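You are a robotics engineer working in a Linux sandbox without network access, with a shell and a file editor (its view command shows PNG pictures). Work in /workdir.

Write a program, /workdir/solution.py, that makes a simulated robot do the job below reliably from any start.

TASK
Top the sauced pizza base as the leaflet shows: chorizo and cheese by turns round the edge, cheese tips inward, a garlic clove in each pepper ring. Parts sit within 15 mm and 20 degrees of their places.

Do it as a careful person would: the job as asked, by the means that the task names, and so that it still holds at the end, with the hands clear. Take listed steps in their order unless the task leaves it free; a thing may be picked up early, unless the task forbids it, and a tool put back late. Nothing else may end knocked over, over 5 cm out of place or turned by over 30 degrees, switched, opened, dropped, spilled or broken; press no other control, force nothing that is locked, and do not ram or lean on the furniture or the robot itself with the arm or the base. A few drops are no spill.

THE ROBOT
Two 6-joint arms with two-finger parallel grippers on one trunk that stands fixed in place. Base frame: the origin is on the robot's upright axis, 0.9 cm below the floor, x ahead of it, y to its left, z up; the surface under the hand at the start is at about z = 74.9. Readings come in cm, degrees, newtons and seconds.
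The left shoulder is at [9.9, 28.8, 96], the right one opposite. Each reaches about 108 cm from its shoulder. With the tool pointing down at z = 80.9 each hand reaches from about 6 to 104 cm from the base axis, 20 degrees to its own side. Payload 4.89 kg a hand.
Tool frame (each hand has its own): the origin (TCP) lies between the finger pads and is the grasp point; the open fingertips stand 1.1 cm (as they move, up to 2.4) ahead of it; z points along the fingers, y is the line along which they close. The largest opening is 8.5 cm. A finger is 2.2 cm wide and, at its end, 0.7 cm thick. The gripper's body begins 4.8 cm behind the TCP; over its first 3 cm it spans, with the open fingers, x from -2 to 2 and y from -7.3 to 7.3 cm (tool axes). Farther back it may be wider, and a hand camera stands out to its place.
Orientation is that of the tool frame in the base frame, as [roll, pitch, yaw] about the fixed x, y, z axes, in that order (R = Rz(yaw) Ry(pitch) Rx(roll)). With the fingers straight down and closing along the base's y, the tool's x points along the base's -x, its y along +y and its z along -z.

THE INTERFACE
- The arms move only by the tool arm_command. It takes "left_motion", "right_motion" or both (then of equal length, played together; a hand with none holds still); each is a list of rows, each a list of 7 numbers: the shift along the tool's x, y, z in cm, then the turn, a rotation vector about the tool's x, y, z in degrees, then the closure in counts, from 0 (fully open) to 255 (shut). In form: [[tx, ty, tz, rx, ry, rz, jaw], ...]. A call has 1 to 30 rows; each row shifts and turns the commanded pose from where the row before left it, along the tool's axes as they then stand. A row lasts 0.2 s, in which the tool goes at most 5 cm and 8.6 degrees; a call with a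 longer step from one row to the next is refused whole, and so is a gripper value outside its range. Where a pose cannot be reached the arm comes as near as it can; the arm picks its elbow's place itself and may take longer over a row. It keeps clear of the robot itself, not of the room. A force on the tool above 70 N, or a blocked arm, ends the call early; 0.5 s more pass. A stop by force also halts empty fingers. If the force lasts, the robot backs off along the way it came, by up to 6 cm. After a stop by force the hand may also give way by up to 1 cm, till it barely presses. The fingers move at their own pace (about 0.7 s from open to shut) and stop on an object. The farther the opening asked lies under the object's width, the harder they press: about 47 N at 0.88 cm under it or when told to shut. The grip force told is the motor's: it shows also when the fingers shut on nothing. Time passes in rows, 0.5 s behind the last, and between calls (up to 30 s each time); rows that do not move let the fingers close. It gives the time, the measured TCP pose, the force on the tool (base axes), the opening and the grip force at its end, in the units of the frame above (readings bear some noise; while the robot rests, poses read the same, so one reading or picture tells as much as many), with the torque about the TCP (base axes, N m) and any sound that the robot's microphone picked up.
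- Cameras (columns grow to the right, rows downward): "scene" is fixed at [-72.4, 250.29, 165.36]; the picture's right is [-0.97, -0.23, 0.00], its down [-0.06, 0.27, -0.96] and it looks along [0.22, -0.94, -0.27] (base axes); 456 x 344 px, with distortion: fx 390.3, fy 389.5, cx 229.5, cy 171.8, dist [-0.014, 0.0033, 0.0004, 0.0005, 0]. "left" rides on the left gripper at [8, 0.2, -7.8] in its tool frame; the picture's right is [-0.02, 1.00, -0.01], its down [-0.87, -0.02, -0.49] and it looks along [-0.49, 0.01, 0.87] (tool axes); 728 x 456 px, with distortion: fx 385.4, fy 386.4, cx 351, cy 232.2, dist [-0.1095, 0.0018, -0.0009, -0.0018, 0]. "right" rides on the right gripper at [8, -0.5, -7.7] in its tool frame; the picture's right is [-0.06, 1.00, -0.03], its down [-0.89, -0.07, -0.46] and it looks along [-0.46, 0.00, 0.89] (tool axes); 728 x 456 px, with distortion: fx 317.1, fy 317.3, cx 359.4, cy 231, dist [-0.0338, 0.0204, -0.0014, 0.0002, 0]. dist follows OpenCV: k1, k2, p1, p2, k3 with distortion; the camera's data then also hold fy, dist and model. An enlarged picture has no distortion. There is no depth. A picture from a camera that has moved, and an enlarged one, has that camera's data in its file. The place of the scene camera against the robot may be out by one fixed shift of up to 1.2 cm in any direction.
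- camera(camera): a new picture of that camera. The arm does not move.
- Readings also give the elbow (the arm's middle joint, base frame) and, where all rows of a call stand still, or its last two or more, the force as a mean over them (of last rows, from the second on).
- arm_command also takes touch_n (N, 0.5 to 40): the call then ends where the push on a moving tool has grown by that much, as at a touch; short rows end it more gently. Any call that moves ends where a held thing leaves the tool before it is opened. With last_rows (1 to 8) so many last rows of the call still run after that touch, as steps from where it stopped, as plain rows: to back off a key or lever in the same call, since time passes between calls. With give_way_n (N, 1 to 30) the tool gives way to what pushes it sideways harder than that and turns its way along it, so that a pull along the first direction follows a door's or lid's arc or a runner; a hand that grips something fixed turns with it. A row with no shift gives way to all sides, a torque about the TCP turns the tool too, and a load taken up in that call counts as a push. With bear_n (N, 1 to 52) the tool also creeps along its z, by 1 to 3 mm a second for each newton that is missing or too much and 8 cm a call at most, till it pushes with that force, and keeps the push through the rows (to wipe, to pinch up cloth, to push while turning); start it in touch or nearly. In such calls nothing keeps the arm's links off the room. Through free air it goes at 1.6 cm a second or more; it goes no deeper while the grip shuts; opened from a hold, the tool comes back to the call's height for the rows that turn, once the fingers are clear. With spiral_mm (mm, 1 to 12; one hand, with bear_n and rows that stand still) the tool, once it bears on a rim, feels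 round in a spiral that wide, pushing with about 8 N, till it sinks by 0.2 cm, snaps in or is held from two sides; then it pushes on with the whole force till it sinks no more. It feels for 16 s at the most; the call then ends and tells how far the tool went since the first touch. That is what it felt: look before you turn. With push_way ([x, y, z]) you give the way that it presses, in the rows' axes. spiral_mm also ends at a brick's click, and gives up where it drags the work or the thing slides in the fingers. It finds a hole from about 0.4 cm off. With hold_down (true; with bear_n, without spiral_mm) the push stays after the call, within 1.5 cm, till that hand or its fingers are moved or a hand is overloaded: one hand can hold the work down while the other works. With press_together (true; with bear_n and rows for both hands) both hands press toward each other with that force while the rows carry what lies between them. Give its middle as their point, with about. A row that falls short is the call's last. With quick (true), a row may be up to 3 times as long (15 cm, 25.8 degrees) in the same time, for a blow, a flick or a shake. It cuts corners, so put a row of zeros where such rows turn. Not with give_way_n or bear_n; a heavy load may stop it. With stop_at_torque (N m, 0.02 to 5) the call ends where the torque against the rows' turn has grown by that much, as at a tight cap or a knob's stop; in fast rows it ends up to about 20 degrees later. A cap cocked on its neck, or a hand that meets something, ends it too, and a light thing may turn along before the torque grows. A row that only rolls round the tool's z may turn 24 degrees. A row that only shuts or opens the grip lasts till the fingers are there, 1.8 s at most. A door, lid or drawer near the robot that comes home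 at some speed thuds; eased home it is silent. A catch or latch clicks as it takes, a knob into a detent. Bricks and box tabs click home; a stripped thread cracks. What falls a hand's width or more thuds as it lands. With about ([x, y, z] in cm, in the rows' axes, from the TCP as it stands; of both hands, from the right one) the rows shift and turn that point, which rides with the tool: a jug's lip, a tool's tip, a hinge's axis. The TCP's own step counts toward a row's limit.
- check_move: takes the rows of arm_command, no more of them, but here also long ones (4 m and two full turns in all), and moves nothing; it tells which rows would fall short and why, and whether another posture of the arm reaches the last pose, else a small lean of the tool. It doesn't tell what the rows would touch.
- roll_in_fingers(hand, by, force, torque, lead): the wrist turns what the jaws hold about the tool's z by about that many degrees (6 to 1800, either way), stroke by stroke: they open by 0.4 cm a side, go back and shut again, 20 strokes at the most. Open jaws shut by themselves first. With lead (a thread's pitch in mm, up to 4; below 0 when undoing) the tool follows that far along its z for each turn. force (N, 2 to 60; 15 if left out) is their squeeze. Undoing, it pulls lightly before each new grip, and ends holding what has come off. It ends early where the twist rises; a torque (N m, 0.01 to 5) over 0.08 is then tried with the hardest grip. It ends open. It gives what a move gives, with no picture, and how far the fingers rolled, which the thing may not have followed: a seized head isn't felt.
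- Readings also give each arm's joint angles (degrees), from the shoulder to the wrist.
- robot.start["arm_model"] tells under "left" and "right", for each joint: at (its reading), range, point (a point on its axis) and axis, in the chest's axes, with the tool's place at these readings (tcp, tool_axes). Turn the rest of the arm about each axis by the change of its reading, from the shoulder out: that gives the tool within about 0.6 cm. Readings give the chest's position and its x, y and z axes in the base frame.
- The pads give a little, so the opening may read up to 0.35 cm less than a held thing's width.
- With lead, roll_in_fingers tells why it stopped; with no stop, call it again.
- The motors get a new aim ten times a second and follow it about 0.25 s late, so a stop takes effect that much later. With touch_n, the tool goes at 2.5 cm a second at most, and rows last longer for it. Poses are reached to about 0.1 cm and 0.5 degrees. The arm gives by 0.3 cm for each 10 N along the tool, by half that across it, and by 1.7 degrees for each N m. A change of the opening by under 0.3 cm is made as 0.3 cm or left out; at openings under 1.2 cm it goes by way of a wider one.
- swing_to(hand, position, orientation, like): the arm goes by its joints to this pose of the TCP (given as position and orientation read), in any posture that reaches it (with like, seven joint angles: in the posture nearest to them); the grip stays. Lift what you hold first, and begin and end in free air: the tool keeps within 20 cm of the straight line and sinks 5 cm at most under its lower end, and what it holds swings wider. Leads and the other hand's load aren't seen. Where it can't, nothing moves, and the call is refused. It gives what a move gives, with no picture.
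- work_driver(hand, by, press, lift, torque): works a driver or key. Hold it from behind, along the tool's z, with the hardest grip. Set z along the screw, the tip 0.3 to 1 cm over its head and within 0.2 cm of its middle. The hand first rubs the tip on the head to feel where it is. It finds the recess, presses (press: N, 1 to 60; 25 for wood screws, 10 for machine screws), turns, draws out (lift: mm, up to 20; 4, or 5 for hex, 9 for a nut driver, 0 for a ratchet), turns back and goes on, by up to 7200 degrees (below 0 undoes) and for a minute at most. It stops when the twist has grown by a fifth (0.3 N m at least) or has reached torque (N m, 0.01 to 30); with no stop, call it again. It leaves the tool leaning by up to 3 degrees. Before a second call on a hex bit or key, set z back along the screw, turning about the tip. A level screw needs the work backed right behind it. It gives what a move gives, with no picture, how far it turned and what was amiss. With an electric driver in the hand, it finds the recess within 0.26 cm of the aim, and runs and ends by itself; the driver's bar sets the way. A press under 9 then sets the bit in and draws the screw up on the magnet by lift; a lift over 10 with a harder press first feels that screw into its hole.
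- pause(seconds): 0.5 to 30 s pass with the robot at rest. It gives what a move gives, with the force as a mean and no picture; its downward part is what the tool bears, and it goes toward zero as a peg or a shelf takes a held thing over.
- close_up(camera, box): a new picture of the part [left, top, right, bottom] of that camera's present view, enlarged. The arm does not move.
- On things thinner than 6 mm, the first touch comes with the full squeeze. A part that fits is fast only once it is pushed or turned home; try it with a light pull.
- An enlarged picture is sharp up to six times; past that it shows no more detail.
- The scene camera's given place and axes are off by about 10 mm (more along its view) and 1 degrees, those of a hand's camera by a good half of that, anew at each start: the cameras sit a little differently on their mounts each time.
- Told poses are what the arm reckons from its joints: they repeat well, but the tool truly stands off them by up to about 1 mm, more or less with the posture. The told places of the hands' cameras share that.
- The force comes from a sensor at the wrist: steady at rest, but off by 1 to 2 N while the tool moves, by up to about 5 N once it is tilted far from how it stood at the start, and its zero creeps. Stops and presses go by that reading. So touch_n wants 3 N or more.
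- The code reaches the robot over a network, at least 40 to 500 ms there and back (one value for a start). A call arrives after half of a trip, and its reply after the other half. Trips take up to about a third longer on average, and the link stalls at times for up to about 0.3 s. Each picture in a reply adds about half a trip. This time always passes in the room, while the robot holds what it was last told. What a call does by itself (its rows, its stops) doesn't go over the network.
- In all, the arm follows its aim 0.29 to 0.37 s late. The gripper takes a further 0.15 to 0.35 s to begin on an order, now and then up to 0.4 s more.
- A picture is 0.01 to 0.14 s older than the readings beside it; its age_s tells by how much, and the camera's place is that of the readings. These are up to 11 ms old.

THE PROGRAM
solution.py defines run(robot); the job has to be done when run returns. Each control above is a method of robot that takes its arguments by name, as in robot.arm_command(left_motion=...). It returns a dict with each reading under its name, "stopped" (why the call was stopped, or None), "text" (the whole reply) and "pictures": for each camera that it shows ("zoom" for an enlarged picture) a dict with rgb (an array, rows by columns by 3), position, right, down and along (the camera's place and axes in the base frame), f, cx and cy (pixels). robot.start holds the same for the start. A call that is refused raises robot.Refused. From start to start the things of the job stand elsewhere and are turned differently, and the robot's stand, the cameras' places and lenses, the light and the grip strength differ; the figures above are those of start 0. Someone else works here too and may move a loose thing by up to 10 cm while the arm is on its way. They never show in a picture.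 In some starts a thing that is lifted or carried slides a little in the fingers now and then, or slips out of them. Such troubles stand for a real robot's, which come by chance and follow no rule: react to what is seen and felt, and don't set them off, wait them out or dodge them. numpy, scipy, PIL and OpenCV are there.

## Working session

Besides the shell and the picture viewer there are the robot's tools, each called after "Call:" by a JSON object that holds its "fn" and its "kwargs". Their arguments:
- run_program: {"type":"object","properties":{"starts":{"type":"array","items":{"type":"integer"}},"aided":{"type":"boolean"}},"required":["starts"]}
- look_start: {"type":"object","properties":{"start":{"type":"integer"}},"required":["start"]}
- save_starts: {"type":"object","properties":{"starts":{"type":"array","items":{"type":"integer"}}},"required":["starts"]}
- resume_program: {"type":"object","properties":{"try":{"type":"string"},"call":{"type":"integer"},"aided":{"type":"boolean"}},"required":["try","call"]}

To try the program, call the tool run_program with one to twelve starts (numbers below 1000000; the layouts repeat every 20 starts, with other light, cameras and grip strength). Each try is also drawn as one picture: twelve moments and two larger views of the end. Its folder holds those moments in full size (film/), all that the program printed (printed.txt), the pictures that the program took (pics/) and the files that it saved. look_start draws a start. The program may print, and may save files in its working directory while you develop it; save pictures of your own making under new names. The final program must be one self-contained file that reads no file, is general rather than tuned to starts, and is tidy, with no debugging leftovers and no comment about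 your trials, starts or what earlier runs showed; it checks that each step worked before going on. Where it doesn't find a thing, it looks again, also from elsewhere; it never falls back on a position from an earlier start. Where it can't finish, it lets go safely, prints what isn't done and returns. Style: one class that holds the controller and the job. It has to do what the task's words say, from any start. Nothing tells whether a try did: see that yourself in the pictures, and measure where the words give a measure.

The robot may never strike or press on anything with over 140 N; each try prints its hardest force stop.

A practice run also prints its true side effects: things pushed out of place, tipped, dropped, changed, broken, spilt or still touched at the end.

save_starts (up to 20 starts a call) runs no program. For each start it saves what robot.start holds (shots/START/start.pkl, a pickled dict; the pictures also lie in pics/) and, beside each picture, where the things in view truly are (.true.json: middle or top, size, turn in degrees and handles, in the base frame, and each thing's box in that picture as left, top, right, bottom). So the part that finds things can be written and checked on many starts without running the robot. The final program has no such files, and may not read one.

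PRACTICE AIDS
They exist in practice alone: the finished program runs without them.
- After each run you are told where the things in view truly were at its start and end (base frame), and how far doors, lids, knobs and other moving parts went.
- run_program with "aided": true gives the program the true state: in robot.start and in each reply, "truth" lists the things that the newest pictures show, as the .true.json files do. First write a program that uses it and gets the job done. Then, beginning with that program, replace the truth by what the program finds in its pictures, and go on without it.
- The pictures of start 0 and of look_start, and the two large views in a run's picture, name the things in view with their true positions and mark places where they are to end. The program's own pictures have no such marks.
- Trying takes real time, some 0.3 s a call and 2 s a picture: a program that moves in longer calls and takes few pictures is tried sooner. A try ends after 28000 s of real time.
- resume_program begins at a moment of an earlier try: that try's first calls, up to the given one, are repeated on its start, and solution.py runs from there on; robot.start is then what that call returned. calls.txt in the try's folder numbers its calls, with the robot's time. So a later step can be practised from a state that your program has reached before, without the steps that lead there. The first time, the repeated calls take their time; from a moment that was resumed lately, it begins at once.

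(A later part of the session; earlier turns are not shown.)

Call:
{"fn": "run_program", "kwargs": {"starts": [0,1,2,5,6,8,10,12,15,16,18,19], "aided": true}}

```text
start 0: the program ran to its end; ended at 1017 s after 497 calls; force stops 0; side effects: none; picture: runs/019_start0/film.png
truly, at the start (base frame, cm): chorizo slice middle [61.8, 38.3, 76.6], turned 92.0 degrees; sheep cheese piece middle [54.8, -22.4, 76.1], turned -170.0 degrees; chorizo slice middle [60.8, 31.9, 76.6], turned -177.0 degrees; sheep cheese piece middle [50.3, -7.3, 75.4], turned 69.0 degrees; sheep cheese piece middle [54.2, -32.1, 76.4], turned 130.0 degrees; chorizo slice middle [77.8, 41.6, 75.3], turned -120.0 degrees; sheep cheese piece middle [60.0, -52.3, 75.4], turned -68.0 degrees; chorizo slice middle [54.5, 22.0, 76.6], turned -142.0 degrees; sheep cheese piece middle [60.6, -41.2, 76.6], turned 111.0 degrees; chorizo slice middle [84.2, 24.4, 76.6], turned 157.0 degrees; green pepper ring middle [78.7, -39.7, 76.6], turned -115.0 degrees; garlic clove middle [96.4, 34.3, 75.5], turned -80.0 degrees; yellow pepper ring middle [72.9, -29.9, 76.6], turned 134.0 degrees; garlic clove middle [91.9, -33.1, 75.5], turned 74.0 degrees; green pepper ring middle [72.4, 21.2, 76.6], turned 85.0 degrees; garlic clove middle [82.7, 18.4, 76.8], turned -141.0 degrees
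truly, at the end (base frame, cm): chorizo slice middle [61.1, -7.5, 76.6], turned 95.0 degrees; sheep cheese piece middle [74.0, -14.8, 76.6], turned -77.0 degrees; chorizo slice middle [68.5, -15.0, 76.6], turned 81.0 degrees; sheep cheese piece middle [64.1, -12.1, 76.6], turned -136.0 degrees; chorizo slice middle [74.4, 5.3, 76.6], turned 29.0 degrees; sheep cheese piece middle [61.4, -2.2, 76.6], turned 164.0 degrees; chorizo slice middle [78.8, -12.5, 76.6], turned -177.0 degrees; sheep cheese piece middle [81.4, -7.6, 76.6], turned -16.0 degrees; chorizo slice middle [81.8, -2.3, 76.6], turned -122.0 degrees; sheep cheese piece middle [68.9, 5.1, 76.6], turned 104.0 degrees; chorizo slice middle [64.0, 2.9, 76.6], turned 117.0 degrees; sheep cheese piece middle [78.8, 2.5, 76.6], turned 44.0 degrees; green pepper ring middle [67.2, -5.9, 76.6], turned -83.0 degrees; garlic clove middle [70.4, -0.4, 76.8], turned 106.0 degrees; yellow pepper ring middle [70.4, -0.7, 76.6], turned -161.0 degrees; garlic clove middle [75.9, -3.8, 76.8], turned 12.0 degrees
TRUE worst (0.44 9.00 1.00)
grip 7.3 force 6.1 real 1052s lost@103 search@108
The pizza is topped as the leaflet shows.

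start 1: the program ran to its end; ended at 1273 s after 562 calls; force stops 0; side effects: none; picture: runs/019_start1/film.png
truly, at the start (base frame, cm): chorizo slice middle [52.1, 5.8, 74.0], turned 141.0 degrees; sheep cheese piece middle [105.6, -32.6, 74.1], turned -18.0 degrees; chorizo slice middle [81.4, 15.3, 75.3], turned 60.0 degrees; sheep cheese piece middle [49.7, -14.8, 74.1], turned 144.0 degrees; chorizo slice middle [55.7, -7.8, 74.0], turned -99.0 degrees; sheep cheese piece middle [81.7, -54.1, 74.1], turned 22.0 degrees; chorizo slice middle [82.2, 32.6, 75.3], turned 149.0 degrees; sheep cheese piece middle [81.3, -26.5, 75.4], turned -175.0 degrees; chorizo slice middle [64.6, 24.3, 75.3], turned -137.0 degrees; sheep cheese piece middle [91.7, -26.0, 75.4], turned -136.0 degrees; chorizo slice middle [50.7, 25.3, 74.0], turned -3.0 degrees; sheep cheese piece middle [86.9, -44.9, 75.4], turned 131.0 degrees; green pepper ring middle [81.3, 41.4, 74.1], turned -44.0 degrees; garlic clove middle [91.6, 37.4, 74.3], turned 91.0 degrees; yellow pepper ring middle [83.6, 21.4, 75.4], turned 130.0 degrees; garlic clove middle [89.1, -19.6, 74.2], turned 175.0 degrees
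truly, at the end (base frame, cm): chorizo slice middle [69.8, -10.8, 75.2], turned 138.0 degrees; sheep cheese piece middle [87.9, -3.2, 75.3], turned 9.0 degrees; chorizo slice middle [68.4, -0.6, 75.2], turned 50.0 degrees; sheep cheese piece middle [81.7, 4.9, 75.3], turned 68.0 degrees; chorizo slice middle [86.1, 1.7, 75.2], turned -84.0 degrees; sheep cheese piece middle [72.0, 3.5, 75.3], turned 127.0 degrees; chorizo slice middle [76.7, 5.8, 75.2], turned 68.0 degrees; sheep cheese piece middle [84.2, -12.4, 75.3], turned -52.0 degrees; chorizo slice middle [79.3, -14.8, 75.2], turned 163.0 degrees; sheep cheese piece middle [74.4, -13.9, 75.3], turned -112.0 degrees; chorizo slice middle [87.4, -8.5, 75.2], turned -27.0 degrees; sheep cheese piece middle [68.0, -6.0, 75.3], turned -173.0 degrees; green pepper ring middle [82.1, -6.2, 75.3], turned -105.0 degrees; garlic clove middle [80.0, -0.2, 75.4], turned 66.0 degrees; yellow pepper ring middle [76.3, -8.6, 75.3], turned 72.0 degrees; garlic clove middle [76.4, -8.5, 75.4], turned -115.0 degrees
TRUE worst (0.53 8.00 1.00)
grip 9.3 force 6.7 real 1272s roll@193 rest@193 lost@201 roll@227 rest@227 roll@254 notthere@299 off@299 search@303
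The pizza is topped as the leaflet shows.

start 2: the program ran to its end; ended at 1999 s after 1001 calls; force stops 0; side effects: none; picture: runs/019_start2/film.png
truly, at the start (base frame, cm): chorizo slice middle [78.0, 16.3, 74.9], turned -120.0 degrees; sheep cheese piece middle [71.1, -50.4, 75.0], turned 26.0 degrees; chorizo slice middle [56.5, 10.1, 74.9], turned 66.0 degrees; sheep cheese piece middle [40.8, -20.3, 73.8], turned -66.0 degrees; chorizo slice middle [43.9, 2.1, 73.8], turned -12.0 degrees; sheep cheese piece middle [61.0, -28.0, 75.0], turned 171.0 degrees; chorizo slice middle [82.1, 20.6, 73.8], turned 174.0 degrees; chorizo slice middle [78.5, 36.2, 73.8], turned 111.0 degrees; sheep cheese piece middle [43.4, -31.6, 73.8], turned 4.0 degrees; chorizo slice middle [62.0, 15.1, 74.9], turned -104.0 degrees; sheep cheese piece middle [64.5, -55.5, 73.8], turned -100.0 degrees; yellow pepper ring middle [67.2, -32.0, 75.0], turned -51.0 degrees; garlic clove middle [91.9, 23.3, 74.0], turned -54.0 degrees; green pepper ring middle [64.1, -42.4, 75.0], turned -171.0 degrees; yellow pepper ring middle [67.1, 27.6, 75.0], turned -89.0 degrees; garlic clove middle [80.0, 8.0, 74.0], turned 103.0 degrees
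truly, at the end (base frame, cm): chorizo slice middle [67.5, -18.6, 75.0], turned 172.0 degrees; sheep cheese piece middle [54.8, -11.6, 75.0], turned -163.0 degrees; chorizo slice middle [71.4, -1.3, 75.0], turned 139.0 degrees; sheep cheese piece middle [73.9, -5.7, 75.0], turned 17.0 degrees; chorizo slice middle [57.4, -16.2, 75.0], turned 71.0 degrees; sheep cheese piece middle [57.1, -1.9, 75.0], turned 137.0 degrees; chorizo slice middle [74.3, -11.0, 75.0], turned 159.0 degrees; sheep cheese piece middle [71.8, -15.5, 75.0], turned -43.0 degrees; chorizo slice middle [54.4, -6.5, 75.0], turned 95.0 degrees; sheep cheese piece middle [66.7, 1.0, 75.0], turned 77.0 degrees; chorizo slice middle [61.4, 1.1, 75.0], turned -163.0 degrees; sheep cheese piece middle [62.1, -18.3, 75.0], turned -103.0 degrees; yellow pepper ring middle [60.1, -7.7, 75.0], turned -12.0 degrees; garlic clove middle [68.7, -9.7, 75.2], turned -11.0 degrees; green pepper ring middle [65.2, -4.0, 75.0], turned -110.0 degrees; garlic clove middle [63.5, -12.9, 75.2], turned -99.0 degrees
grip 53.9 force 6.2 real 2114s off@177 lost@188 search@193 roll@230 rest@230 lost@238 roll@246 rest@246 lost@254 touch@255 roll@262 rest@262 lost@270 roll@278 rest@278 lost@286 roll@294 rest@294 lost@302 roll@310 rest@310 lost@318 touch@319 roll@326 rest@326 lost@334 touch@335 roll@342 rest@342 lost@350
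Stopped: call limit
Not done; still to be laid: garlic

start 5: the program ran to its end; ended at 1065 s after 551 calls; force stops 0; side effects: none; picture: runs/019_start5/film.png
truly, at the start (base frame, cm): chorizo slice middle [47.8, 28.4, 73.8], turned 146.0 degrees; sheep cheese piece middle [50.3, -20.9, 73.8], turned 111.0 degrees; chorizo slice middle [85.8, 40.9, 74.6], turned -114.0 degrees; sheep cheese piece middle [80.1, -47.2, 73.8], turned 32.0 degrees; chorizo slice middle [49.3, -5.0, 73.8], turned -12.0 degrees; sheep cheese piece middle [66.5, -20.7, 74.9], turned -30.0 degrees; chorizo slice middle [69.4, 48.3, 73.8], turned 87.0 degrees; sheep cheese piece middle [81.1, -40.6, 74.9], turned -127.0 degrees; chorizo slice middle [57.1, 24.2, 74.9], turned -128.0 degrees; sheep cheese piece middle [70.4, -49.7, 73.8], turned -102.0 degrees; chorizo slice middle [65.9, 34.4, 74.9], turned 46.0 degrees; sheep cheese piece middle [87.7, -36.8, 74.9], turned 176.0 degrees; green pepper ring middle [76.5, 33.4, 74.9], turned 1.0 degrees; garlic clove middle [82.7, 24.4, 75.1], turned -52.0 degrees; yellow pepper ring middle [77.5, 24.4, 74.9], turned 6.0 degrees; garlic clove middle [94.1, -28.9, 74.0], turned 168.0 degrees
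truly, at the end (base frame, cm): chorizo slice middle [59.7, -1.9, 75.0], turned 142.0 degrees; sheep cheese piece middle [67.9, 10.6, 75.1], turned 102.0 degrees; chorizo slice middle [80.6, 2.7, 75.0], turned -152.0 degrees; sheep cheese piece middle [77.9, 7.3, 75.1], turned 42.0 degrees; chorizo slice middle [77.2, -7.5, 75.0], turned -32.0 degrees; sheep cheese piece middle [80.1, -2.9, 75.1], turned -18.0 degrees; chorizo slice middle [63.0, 8.3, 75.0], turned 33.0 degrees; sheep cheese piece middle [72.4, -9.8, 75.1], turned -78.0 degrees; chorizo slice middle [73.4, 10.6, 75.0], turned 139.0 degrees; sheep cheese piece middle [62.3, -6.6, 75.1], turned -138.0 degrees; chorizo slice middle [66.9, -9.7, 75.0], turned -52.0 degrees; sheep cheese piece middle [60.3, 3.6, 75.1], turned 162.0 degrees; green pepper ring middle [74.7, 1.3, 75.1], turned -69.0 degrees; garlic clove middle [74.8, 1.4, 75.2], turned 16.0 degrees; yellow pepper ring middle [71.1, -3.9, 75.1], turned 3.0 degrees; garlic clove middle [71.1, -4.0, 75.2], turned -79.0 degrees
TRUE worst (0.50 9.00 0.00)
grip 9.2 force 3.5 real 1156s lost@85 search@90 doubt@129 notthere@133 search@133 rest@291
The pizza is topped as the leaflet shows.

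start 6: the program ran to its end; ended at 1067 s after 534 calls; force stops 0; side effects: none; picture: runs/019_start6/film.png
truly, at the start (base frame, cm): chorizo slice middle [64.7, 19.9, 75.8], turned 152.0 degrees; sheep cheese piece middle [78.1, -45.8, 75.8], turned 60.0 degrees; chorizo slice middle [47.0, 8.0, 74.6], turned 149.0 degrees; sheep cheese piece middle [74.9, -29.7, 75.8], turned -37.0 degrees; chorizo slice middle [69.7, 45.6, 74.6], turned -71.0 degrees; sheep cheese piece middle [73.8, -42.3, 75.8], turned 147.0 degrees; chorizo slice middle [72.9, 21.8, 75.8], turned 52.0 degrees; sheep cheese piece middle [107.5, -33.5, 74.6], turned 124.0 degrees; chorizo slice middle [62.5, 12.0, 74.6], turned 79.0 degrees; sheep cheese piece middle [73.0, -52.4, 74.6], turned -39.0 degrees; sheep cheese piece middle [47.7, -24.8, 74.6], turned -163.0 degrees; yellow pepper ring middle [82.2, 25.9, 75.8], turned 76.0 degrees; green pepper ring middle [87.8, -41.1, 75.8], turned 119.0 degrees; yellow pepper ring middle [76.8, 32.9, 75.8], turned 120.0 degrees; green pepper ring middle [89.7, -25.4, 75.8], turned 82.0 degrees; sauced pizza base middle [78.0, -4.2, 75.8], turned -98.0 degrees
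truly, at the end (base frame, cm): chorizo slice middle [81.9, -13.8, 75.8], turned 108.0 degrees; sheep cheese piece middle [68.8, -7.8, 75.8], turned -157.0 degrees; chorizo slice middle [74.0, 5.3, 75.8], turned 108.0 degrees; sheep cheese piece middle [86.0, -10.2, 75.8], turned -37.0 degrees; chorizo slice middle [67.7, -2.8, 75.8], turned -99.0 degrees; sheep cheese piece middle [70.0, 1.9, 75.8], turned 142.0 degrees; chorizo slice middle [84.3, 4.2, 75.8], turned 110.0 degrees; sheep cheese piece middle [87.3, -0.4, 75.8], turned 22.0 degrees; chorizo slice middle [71.7, -12.4, 75.8], turned 114.0 degrees; sheep cheese piece middle [76.7, -14.1, 75.8], turned -98.0 degrees; chorizo slice middle [88.2, -5.5, 75.8], turned -20.0 degrees; sheep cheese piece middle [79.3, 5.9, 75.8], turned 83.0 degrees; yellow pepper ring middle [73.6, -3.7, 75.8], turned -10.0 degrees; garlic clove middle [79.2, 0.2, 76.0], turned 97.0 degrees; green pepper ring middle [78.7, 0.2, 75.8], turned -97.0 degrees; garlic clove middle [77.5, -8.1, 76.0], turned -98.0 degrees
TRUE worst (0.67 14.50 0.00)
grip 23.4 force 3.4 real 1082s rest@191 off@251 rest@459 doubt@504
The pizza is topped as the leaflet shows.

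start 8: the program ran to its end; ended at 1043 s after 502 calls; force stops 0; side effects: none; picture: runs/019_start8/film.png
truly, at the start (base frame, cm): chorizo slice middle [49.8, 21.6, 74.8], turned -152.0 degrees; sheep cheese piece middle [72.7, -17.8, 74.8], turned 107.0 degrees; chorizo slice middle [73.9, 21.6, 76.0], turned 57.0 degrees; sheep cheese piece middle [69.1, -33.3, 76.0], turned -144.0 degrees; chorizo slice middle [57.8, 48.8, 74.8], turned 116.0 degrees; sheep cheese piece middle [102.0, -29.6, 74.8], turned 43.0 degrees; chorizo slice middle [46.4, 34.7, 74.8], turned 125.0 degrees; sheep cheese piece middle [50.0, -10.3, 74.8], turned 100.0 degrees; chorizo slice middle [66.3, 32.7, 76.0], turned -19.0 degrees; sheep cheese piece middle [57.9, -41.4, 76.0], turned 103.0 degrees; chorizo slice middle [55.6, 31.6, 74.8], turned 36.0 degrees; sheep cheese piece middle [43.1, -18.8, 74.8], turned -145.0 degrees; yellow pepper ring middle [73.5, -29.1, 76.0], turned 32.0 degrees; garlic clove middle [104.4, 32.9, 74.9], turned 55.0 degrees; green pepper ring middle [76.1, 47.6, 74.8], turned 174.0 degrees; garlic clove middle [81.9, -26.3, 76.1], turned 160.0 degrees
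truly, at the end (base frame, cm): chorizo slice middle [78.6, -4.1, 76.0], turned 175.0 degrees; sheep cheese piece middle [64.6, -5.1, 76.0], turned -129.0 degrees; chorizo slice middle [69.3, -7.5, 76.0], turned -32.0 degrees; sheep cheese piece middle [74.3, -6.7, 76.0], turned -70.0 degrees; chorizo slice middle [63.1, 8.7, 76.0], turned 62.0 degrees; sheep cheese piece middle [77.1, 10.0, 76.0], turned 51.0 degrees; chorizo slice middle [72.5, 12.3, 76.0], turned 14.0 degrees; sheep cheese piece middle [61.3, 4.1, 76.0], turned 170.0 degrees; chorizo slice middle [80.2, 5.9, 76.0], turned 1.0 degrees; sheep cheese piece middle [67.3, 11.6, 76.0], turned 111.0 degrees; chorizo slice middle [61.4, -1.3, 76.0], turned 48.0 degrees; sheep cheese piece middle [80.6, 0.8, 76.0], turned -10.0 degrees; yellow pepper ring middle [74.2, -0.3, 76.0], turned 51.0 degrees; garlic clove middle [67.6, 5.3, 76.1], turned 142.0 degrees; green pepper ring middle [73.5, 5.7, 76.0], turned 144.0 degrees; garlic clove middle [73.6, 5.6, 76.1], turned 53.0 degrees
TRUE worst (1.03 4.00 0.00)
grip 14.0 force 3.6 real 1075s rest@156 off@252 touch@474
The pizza is topped as the leaflet shows.

start 10: the program ran to its end; ended at 1755 s after 765 calls; force stops 0; side effects: basque ring green broken; picture: runs/019_start10/film.png
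truly, at the start (base frame, cm): chorizo slice middle [76.5, 23.1, 76.3], turned -164.0 degrees; sheep cheese piece middle [55.4, -14.2, 75.3], turned -107.0 degrees; chorizo slice middle [53.1, 24.2, 75.2], turned -177.0 degrees; sheep cheese piece middle [48.7, -25.4, 75.3], turned -128.0 degrees; chorizo slice middle [70.2, 36.8, 75.2], turned -59.0 degrees; sheep cheese piece middle [94.2, -47.0, 75.3], turned 93.0 degrees; chorizo slice middle [70.8, 12.5, 76.3], turned -129.0 degrees; sheep cheese piece middle [67.1, -52.0, 75.8], turned 175.0 degrees; chorizo slice middle [101.1, 20.7, 75.2], turned -139.0 degrees; sheep cheese piece middle [55.5, -42.7, 75.3], turned -19.0 degrees; chorizo slice middle [77.4, 34.0, 75.2], turned 86.0 degrees; sheep cheese piece middle [77.1, -31.1, 76.4], turned -39.0 degrees; yellow pepper ring middle [77.8, -38.5, 76.4], turned 68.0 degrees; garlic clove middle [95.0, 20.7, 75.4], turned 108.0 degrees; green pepper ring middle [85.6, 32.6, 75.3], turned 46.0 degrees; garlic clove middle [95.4, -39.0, 75.4], turned -80.0 degrees
truly, at the end (base frame, cm): chorizo slice middle [85.2, -5.4, 76.5], turned -146.0 degrees; sheep cheese piece middle [86.8, -10.8, 76.5], turned 2.0 degrees; chorizo slice middle [76.0, -0.3, 76.5], turned 103.0 degrees; sheep cheese piece middle [71.6, -20.1, 76.5], turned -118.0 degrees; chorizo slice middle [67.0, -6.2, 76.5], turned -91.0 degrees; sheep cheese piece middle [81.3, -1.9, 76.5], turned 62.0 degrees; chorizo slice middle [67.4, -16.8, 76.5], turned -79.0 degrees; sheep cheese piece middle [66.2, -11.5, 76.5], turned -179.0 degrees; chorizo slice middle [85.6, -15.9, 76.5], turned -164.0 degrees; sheep cheese piece middle [71.1, -2.4, 76.5], turned 122.0 degrees; chorizo slice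 middle [76.8, -21.5, 76.5], turned 21.0 degrees; sheep cheese piece middle [81.8, -19.9, 76.5], turned -58.0 degrees; yellow pepper ring middle [72.4, -9.0, 76.5], turned 54.0 degrees; garlic clove middle [72.7, -9.0, 76.7], turned 153.0 degrees; green pepper ring middle [74.5, -14.8, 76.5], turned -29.0 degrees; garlic clove middle [80.6, -13.1, 76.7], turned -27.0 degrees
TRUE worst (2.67 23.50 4.00)
grip 8.1 force 6.4 real 1724s touch@105 off@208 roll@212 rest@212 doubt@214 roll@218 rest@218 lost@225 off@259 doubt@478 doubt@484 notthere@488 search@488 search@521 search@554 search@587 search@624 search@657 search@690 search@723
Not done; still to be laid: green ring

start 12: the program ran to its end; ended at 967 s after 469 calls; force stops 0; side effects: basque chorizo broken; basque cheese broken; picture: runs/019_start12/film.png
truly, at the start (base frame, cm): chorizo slice middle [43.9, 20.2, 74.8], turned 120.0 degrees; sheep cheese piece middle [53.8, -29.3, 74.9], turned 52.0 degrees; chorizo slice middle [51.3, 25.1, 74.8], turned 4.0 degrees; sheep cheese piece middle [52.9, -14.2, 74.9], turned -26.0 degrees; chorizo slice middle [83.4, 38.8, 76.1], turned 155.0 degrees; sheep cheese piece middle [75.2, -11.3, 74.9], turned 108.0 degrees; chorizo slice middle [51.4, 41.5, 74.8], turned 31.0 degrees; sheep cheese piece middle [51.8, 9.0, 74.9], turned -180.0 degrees; chorizo slice middle [68.6, 26.2, 76.1], turned -121.0 degrees; sheep cheese piece middle [54.6, -7.5, 74.9], turned 11.0 degrees; chorizo slice middle [80.5, 24.0, 75.5], turned 32.0 degrees; sheep cheese piece middle [68.9, -35.6, 76.1], turned -123.0 degrees; green pepper ring middle [70.2, 41.3, 76.1], turned -15.0 degrees; garlic clove middle [93.0, 42.1, 75.0], turned -34.0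 degrees; green pepper ring middle [74.3, 30.0, 76.1], turned -11.0 degrees; garlic clove middle [81.2, 29.8, 76.3], turned -112.0 degrees
truly, at the end (base frame, cm): chorizo slice middle [64.5, -1.0, 76.1], turned -177.0 degrees; sheep cheese piece middle [62.1, 3.7, 76.1], turned -165.0 degrees; chorizo slice middle [82.0, 3.5, 76.1], turned -9.0 degrees; sheep cheese piece middle [64.8, 13.6, 76.1], turned 135.0 degrees; chorizo slice middle [69.4, 16.3, 76.1], turned 45.0 degrees; sheep cheese piece middle [69.3, -3.4, 76.1], turned -106.0 degrees; chorizo slice middle [79.4, 13.6, 76.1], turned 56.0 degrees; sheep cheese piece middle [74.6, 16.1, 76.1], turned 75.0 degrees; chorizo slice middle [62.0, 9.0, 76.1], turned -134.0 degrees; sheep cheese piece middle [81.7, 8.8, 76.1], turned 15.0 degrees; chorizo slice middle [74.6, -3.8, 76.1], turned -82.0 degrees; sheep cheese piece middle [79.1, -1.0, 76.1], turned -46.0 degrees; green pepper ring middle [76.3, 5.1, 76.1], turned -103.0 degrees; garlic clove middle [73.1, 10.6, 76.3], turned 79.0 degrees; yellow pepper ring middle [73.1, 10.4, 76.1], turned 71.0 degrees; garlic clove middle [76.4, 5.2, 76.3], turned -15.0 degrees
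TRUE worst (0.92 5.50 0.00)
grip 21.3 force 4.8 real 956s lost@293
The pizza is topped as the leaflet shows.

start 15: the program ran to its end; ended at 1172 s after 567 calls; force stops 0; side effects: none; picture: runs/019_start15/film.png
truly, at the start (base frame, cm): chorizo slice middle [71.3, 24.1, 75.2], turned -109.0 degrees; sheep cheese piece middle [78.9, -25.0, 75.3], turned 28.0 degrees; chorizo slice middle [58.5, 3.3, 73.9], turned -68.0 degrees; sheep cheese piece middle [77.8, -48.5, 74.0], turned 170.0 degrees; chorizo slice middle [76.3, 36.1, 75.2], turned 32.0 degrees; sheep cheese piece middle [66.5, -31.8, 75.3], turned -68.0 degrees; chorizo slice middle [53.8, 20.8, 73.9], turned -25.0 degrees; sheep cheese piece middle [58.3, -18.4, 74.0], turned -131.0 degrees; chorizo slice middle [55.6, 11.2, 73.9], turned -158.0 degrees; sheep cheese piece middle [106.9, -25.7, 74.0], turned -110.0 degrees; chorizo slice middle [57.0, -10.3, 73.9], turned 102.0 degrees; sheep cheese piece middle [85.7, -38.5, 75.3], turned 135.0 degrees; green pepper ring middle [83.4, 28.4, 75.3], turned -1.0 degrees; garlic clove middle [88.9, 42.4, 74.1], turned 152.0 degrees; yellow pepper ring middle [80.3, 20.7, 75.3], turned -49.0 degrees; garlic clove middle [90.4, -23.0, 75.4], turned -32.0 degrees
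truly, at the end (base frame, cm): chorizo slice middle [86.4, 7.3, 75.2], turned -67.0 degrees; sheep cheese piece middle [72.3, 9.6, 75.2], turned 125.0 degrees; chorizo slice middle [77.2, 11.7, 75.2], turned -134.0 degrees; sheep cheese piece middle [88.0, 2.3, 75.2], turned 5.0 degrees; chorizo slice middle [69.5, -4.6, 75.2], turned 69.0 degrees; sheep cheese piece middle [83.7, -6.9, 75.2], turned -55.0 degrees; chorizo slice middle [68.6, 5.8, 75.2], turned -37.0 degrees; sheep cheese piece middle [73.8, -7.9, 75.2], turned -115.0 degrees; chorizo slice middle [78.9, -8.7, 75.2], turned 113.0 degrees; sheep cheese piece middle [82.3, 10.5, 75.2], turned 65.0 degrees; chorizo slice middle [87.3, -3.0, 75.2], turned 54.0 degrees; sheep cheese piece middle [68.0, 0.4, 75.2], turned -175.0 degrees; green pepper ring middle [74.1, 3.3, 75.2], turned -18.0 degrees; garlic clove middle [74.1, 3.3, 75.4], turned 155.0 degrees; yellow pepper ring middle [79.9, 5.2, 75.2], turned -15.0 degrees; garlic clove middle [82.0, -0.5, 75.4], turned -25.0 degrees
TRUE worst (0.64 10.00 0.00)
grip 17.7 force 5.8 real 1196s rest@156 lost@298 lost@331 notthere@338 search@375 rest@523
The pizza is topped as the leaflet shows.

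start 16: the program ran to its end; ended at 1731 s after 713 calls; force stops 0; side effects: basque chorizo broken; basque chorizo broken; basque chorizo broken; picture: runs/019_start16/film.png
truly, at the start (base frame, cm): chorizo slice middle [85.7, 41.4, 75.1], turned 116.0 degrees; sheep cheese piece middle [84.1, -27.5, 75.2], turned -54.0 degrees; chorizo slice middle [47.0, 43.2, 74.0], turned -112.0 degrees; sheep cheese piece middle [81.9, -36.1, 74.0], turned -73.0 degrees; chorizo slice middle [83.8, 32.2, 75.1], turned -109.0 degrees; sheep cheese piece middle [48.7, -9.3, 74.0], turned 70.0 degrees; chorizo slice middle [51.1, 30.6, 74.0], turned 74.0 degrees; sheep cheese piece middle [99.3, -21.2, 74.0], turned -66.0 degrees; chorizo slice middle [58.1, 29.4, 75.1], turned 150.0 degrees; sheep cheese piece middle [104.4, -13.0, 74.0], turned 38.0 degrees; chorizo slice middle [65.2, 45.4, 75.1], turned 92.0 degrees; sheep cheese piece middle [72.6, -37.3, 74.0], turned -120.0 degrees; green pepper ring middle [78.4, -14.0, 75.2], turned 119.0 degrees; garlic clove middle [83.5, 46.4, 75.3], turned -9.0 degrees; yellow pepper ring middle [75.8, 46.5, 75.2], turned -99.0 degrees; garlic clove middle [82.5, -8.1, 75.3], turned -20.0 degrees
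truly, at the end (base frame, cm): chorizo slice middle [65.9, 15.2, 75.1], turned 71.0 degrees; sheep cheese piece middle [77.8, 1.7, 75.2], turned -64.0 degrees; chorizo slice middle [81.7, 4.7, 75.1], turned -159.0 degrees; sheep cheese piece middle [68.6, 2.4, 75.2], turned -124.0 degrees; chorizo slice middle [65.4, 5.8, 75.1], turned -109.0 degrees; sheep cheese piece middle [64.6, 10.6, 75.2], turned 176.0 degrees; chorizo slice middle [82.2, 14.2, 75.1], turned 99.0 degrees; sheep cheese piece middle [78.9, 17.6, 75.2], turned 56.0 degrees; chorizo slice middle [74.3, 19.2, 75.1], turned 11.0 degrees; chorizo slice middle [73.2, 0.7, 75.1], turned -87.0 degrees; sheep cheese piece middle [82.9, 9.4, 75.2], turned -3.0 degrees; green pepper ring middle [77.4, 11.7, 75.2], turned -157.0 degrees; garlic clove middle [75.5, 6.4, 75.3], turned -64.0 degrees; yellow pepper ring middle [75.6, 6.3, 75.2], turned -153.0 degrees; garlic clove middle [77.4, 11.7, 75.3], turned 29.0 degrees; green pepper ring middle [70.3, 8.1, 75.2], turned 118.0 degrees
TRUE worst (9.00 3.50 0.00)
grip 8.7 force 6.9 real 1672s rest@191 lost@276 lost@290 lost@376 lost@390 touch@391 noplan@438 noplan@442 noplan@480 rest@501 noplan@540 noplan@544 noplan@548 noplan@552 noplan@556 noplan@560 notthere@564 noplan@568 noplan@572 noplan@576 noplan@580 noplan@584 noplan@588 noplan@592 noplan@596 noplan@600 noplan@604 noplan@608 noplan@616 noplan@620
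Not done; still to be laid: cheese

start 18: the program ran to its end; ended at 984 s after 491 calls; force stops 0; side effects: none; picture: runs/019_start18/film.png
truly, at the start (base frame, cm): chorizo slice middle [46.0, 26.2, 73.8], turned -44.0 degrees; sheep cheese piece middle [45.2, 3.3, 73.9], turned 46.0 degrees; chorizo slice middle [88.6, 33.7, 73.8], turned -153.0 degrees; sheep cheese piece middle [82.2, -37.4, 74.5], turned -140.0 degrees; chorizo slice middle [65.4, 23.2, 75.0], turned 158.0 degrees; sheep cheese piece middle [58.6, -24.4, 75.0], turned -27.0 degrees; chorizo slice middle [57.3, 41.6, 75.0], turned -81.0 degrees; sheep cheese piece middle [70.5, -45.3, 73.9], turned 136.0 degrees; chorizo slice middle [77.7, 43.8, 75.0], turned 66.0 degrees; sheep cheese piece middle [35.3, -7.4, 73.9], turned 5.0 degrees; chorizo slice middle [44.5, 11.4, 73.8], turned -19.0 degrees; sheep cheese piece middle [62.2, -30.2, 75.0], turned -140.0 degrees; green pepper ring middle [71.0, 44.9, 75.0], turned 84.0 degrees; garlic clove middle [78.6, 36.6, 75.2], turned -134.0 degrees; yellow pepper ring middle [66.7, -21.6, 75.0], turned -76.0 degrees; garlic clove middle [73.2, -24.6, 75.2], turned 11.0 degrees
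truly, at the end (base frame, cm): chorizo slice middle [58.6, 10.5, 75.1], turned -80.0 degrees; sheep cheese piece middle [73.6, 10.7, 75.1], turned 47.0 degrees; chorizo slice middle [74.3, -4.1, 75.1], turned 166.0 degrees; sheep cheese piece middle [69.5, -6.7, 75.1], turned -73.0 degrees; chorizo slice middle [68.8, 13.6, 75.1], turned 58.0 degrees; sheep cheese piece middle [59.4, -4.3, 75.1], turned -133.0 degrees; chorizo slice middle [64.0, -7.1, 75.1], turned 179.0 degrees; sheep cheese piece middle [56.3, 5.5, 75.1], turned 167.0 degrees; chorizo slice middle [56.3, 0.1, 75.1], turned 67.0 degrees; sheep cheese piece middle [63.5, 13.1, 75.1], turned 107.0 degrees; chorizo slice middle [76.6, 6.3, 75.1], turned 15.0 degrees; sheep cheese piece middle [76.5, 1.0, 75.1], turned -13.0 degrees; green pepper ring middle [71.0, 4.6, 75.1], turned 8.0 degrees; garlic clove middle [61.9, 1.8, 75.3], turned -163.0 degrees; yellow pepper ring middle [65.2, 7.4, 75.1], turned 17.0 degrees; garlic clove middle [67.8, -1.3, 75.3], turned -74.0 degrees
TRUE worst (0.40 9.00 0.00)
grip 13.4 force 8.2 real 1046s doubt@252 notthere@256 search@324
The pizza is topped as the leaflet shows.

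start 19: the program ran to its end; ended at 1153 s after 552 calls; force stops 0; side effects: basque chorizo broken; picture: runs/019_start19/film.png
truly, at the start (base frame, cm): chorizo slice middle [56.1, 17.7, 75.1], turned -30.0 degrees; sheep cheese piece middle [60.3, 1.9, 75.1], turned 115.0 degrees; chorizo slice middle [69.9, 24.4, 76.3], turned 87.0 degrees; sheep cheese piece middle [71.4, -45.6, 75.1], turned -3.0 degrees; chorizo slice middle [62.7, 34.5, 75.1], turned -99.0 degrees; sheep cheese piece middle [60.1, -11.0, 75.1], turned -16.0 degrees; chorizo slice middle [78.7, 41.3, 76.3], turned 58.0 degrees; sheep cheese piece middle [68.2, -36.6, 76.3], turned -85.0 degrees; chorizo slice middle [56.7, 36.4, 75.1], turned -25.0 degrees; sheep cheese piece middle [104.2, -30.1, 75.1], turned -22.0 degrees; chorizo slice middle [78.4, 50.6, 75.1], turned 168.0 degrees; sheep cheese piece middle [64.8, -25.6, 76.3], turned 122.0 degrees; yellow pepper ring middle [81.5, -23.0, 76.3], turned 140.0 degrees; garlic clove middle [103.3, 40.9, 75.3], turned -45.0 degrees; green pepper ring middle [85.8, 40.2, 76.3], turned -115.0 degrees; garlic clove middle [95.2, -13.4, 75.3], turned -138.0 degrees
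truly, at the end (base frame, cm): chorizo slice middle [89.2, 6.2, 76.2], turned -1.0 degrees; sheep cheese piece middle [73.8, -2.7, 76.2], turned -134.0 degrees; chorizo slice middle [71.1, 1.2, 76.2], turned 106.0 degrees; sheep cheese piece middle [89.1, 1.5, 76.2], turned -14.0 degrees; chorizo slice middle [87.1, -2.8, 76.2], turned -169.0 degrees; sheep cheese piece middle [86.8, 10.2, 76.2], turned 46.0 degrees; chorizo slice middle [82.5, 12.9, 76.2], turned 127.0 degrees; sheep cheese piece middle [82.7, -5.0, 76.2], turned -74.0 degrees; chorizo slice middle [77.9, -5.3, 76.2], turned -145.0 degrees; sheep cheese piece middle [77.7, 12.7, 76.2], turned 106.0 degrees; chorizo slice middle [73.4, 10.5, 76.2], turned 110.0 degrees; sheep cheese piece middle [71.3, 6.0, 76.2], turned 166.0 degrees; yellow pepper ring middle [76.3, 2.6, 76.2], turned -167.0 degrees; garlic clove middle [79.1, 7.7, 76.4], turned 108.0 degrees; green pepper ring middle [81.3, 0.3, 76.2], turned -156.0 degrees; garlic clove middle [76.2, 2.5, 76.4], turned -166.0 degrees
TRUE worst (0.72 8.50 1.00)
grip 36.7 force 3.9 real 1218s lost@165 search@170 lost@213 lost@227 lost@411
The pizza is topped as the leaflet shows.
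```

```bash
cd /workdir; wc -l dev/p*.py; ls runs | tail -20
```

```text
  263 dev/p1_geo.py
  676 dev/p2_vision.py
  391 dev/p3_ctl.py
  322 dev/p4_job.py
 1652 total
018_start1
018_start13
018_start16
018_start19
018_start2
018_start4
018_start5
018_start7
019_start0
019_start1
019_start10
019_start12
019_start15
019_start16
019_start18
019_start19
019_start2
019_start5
019_start6
019_start8
```

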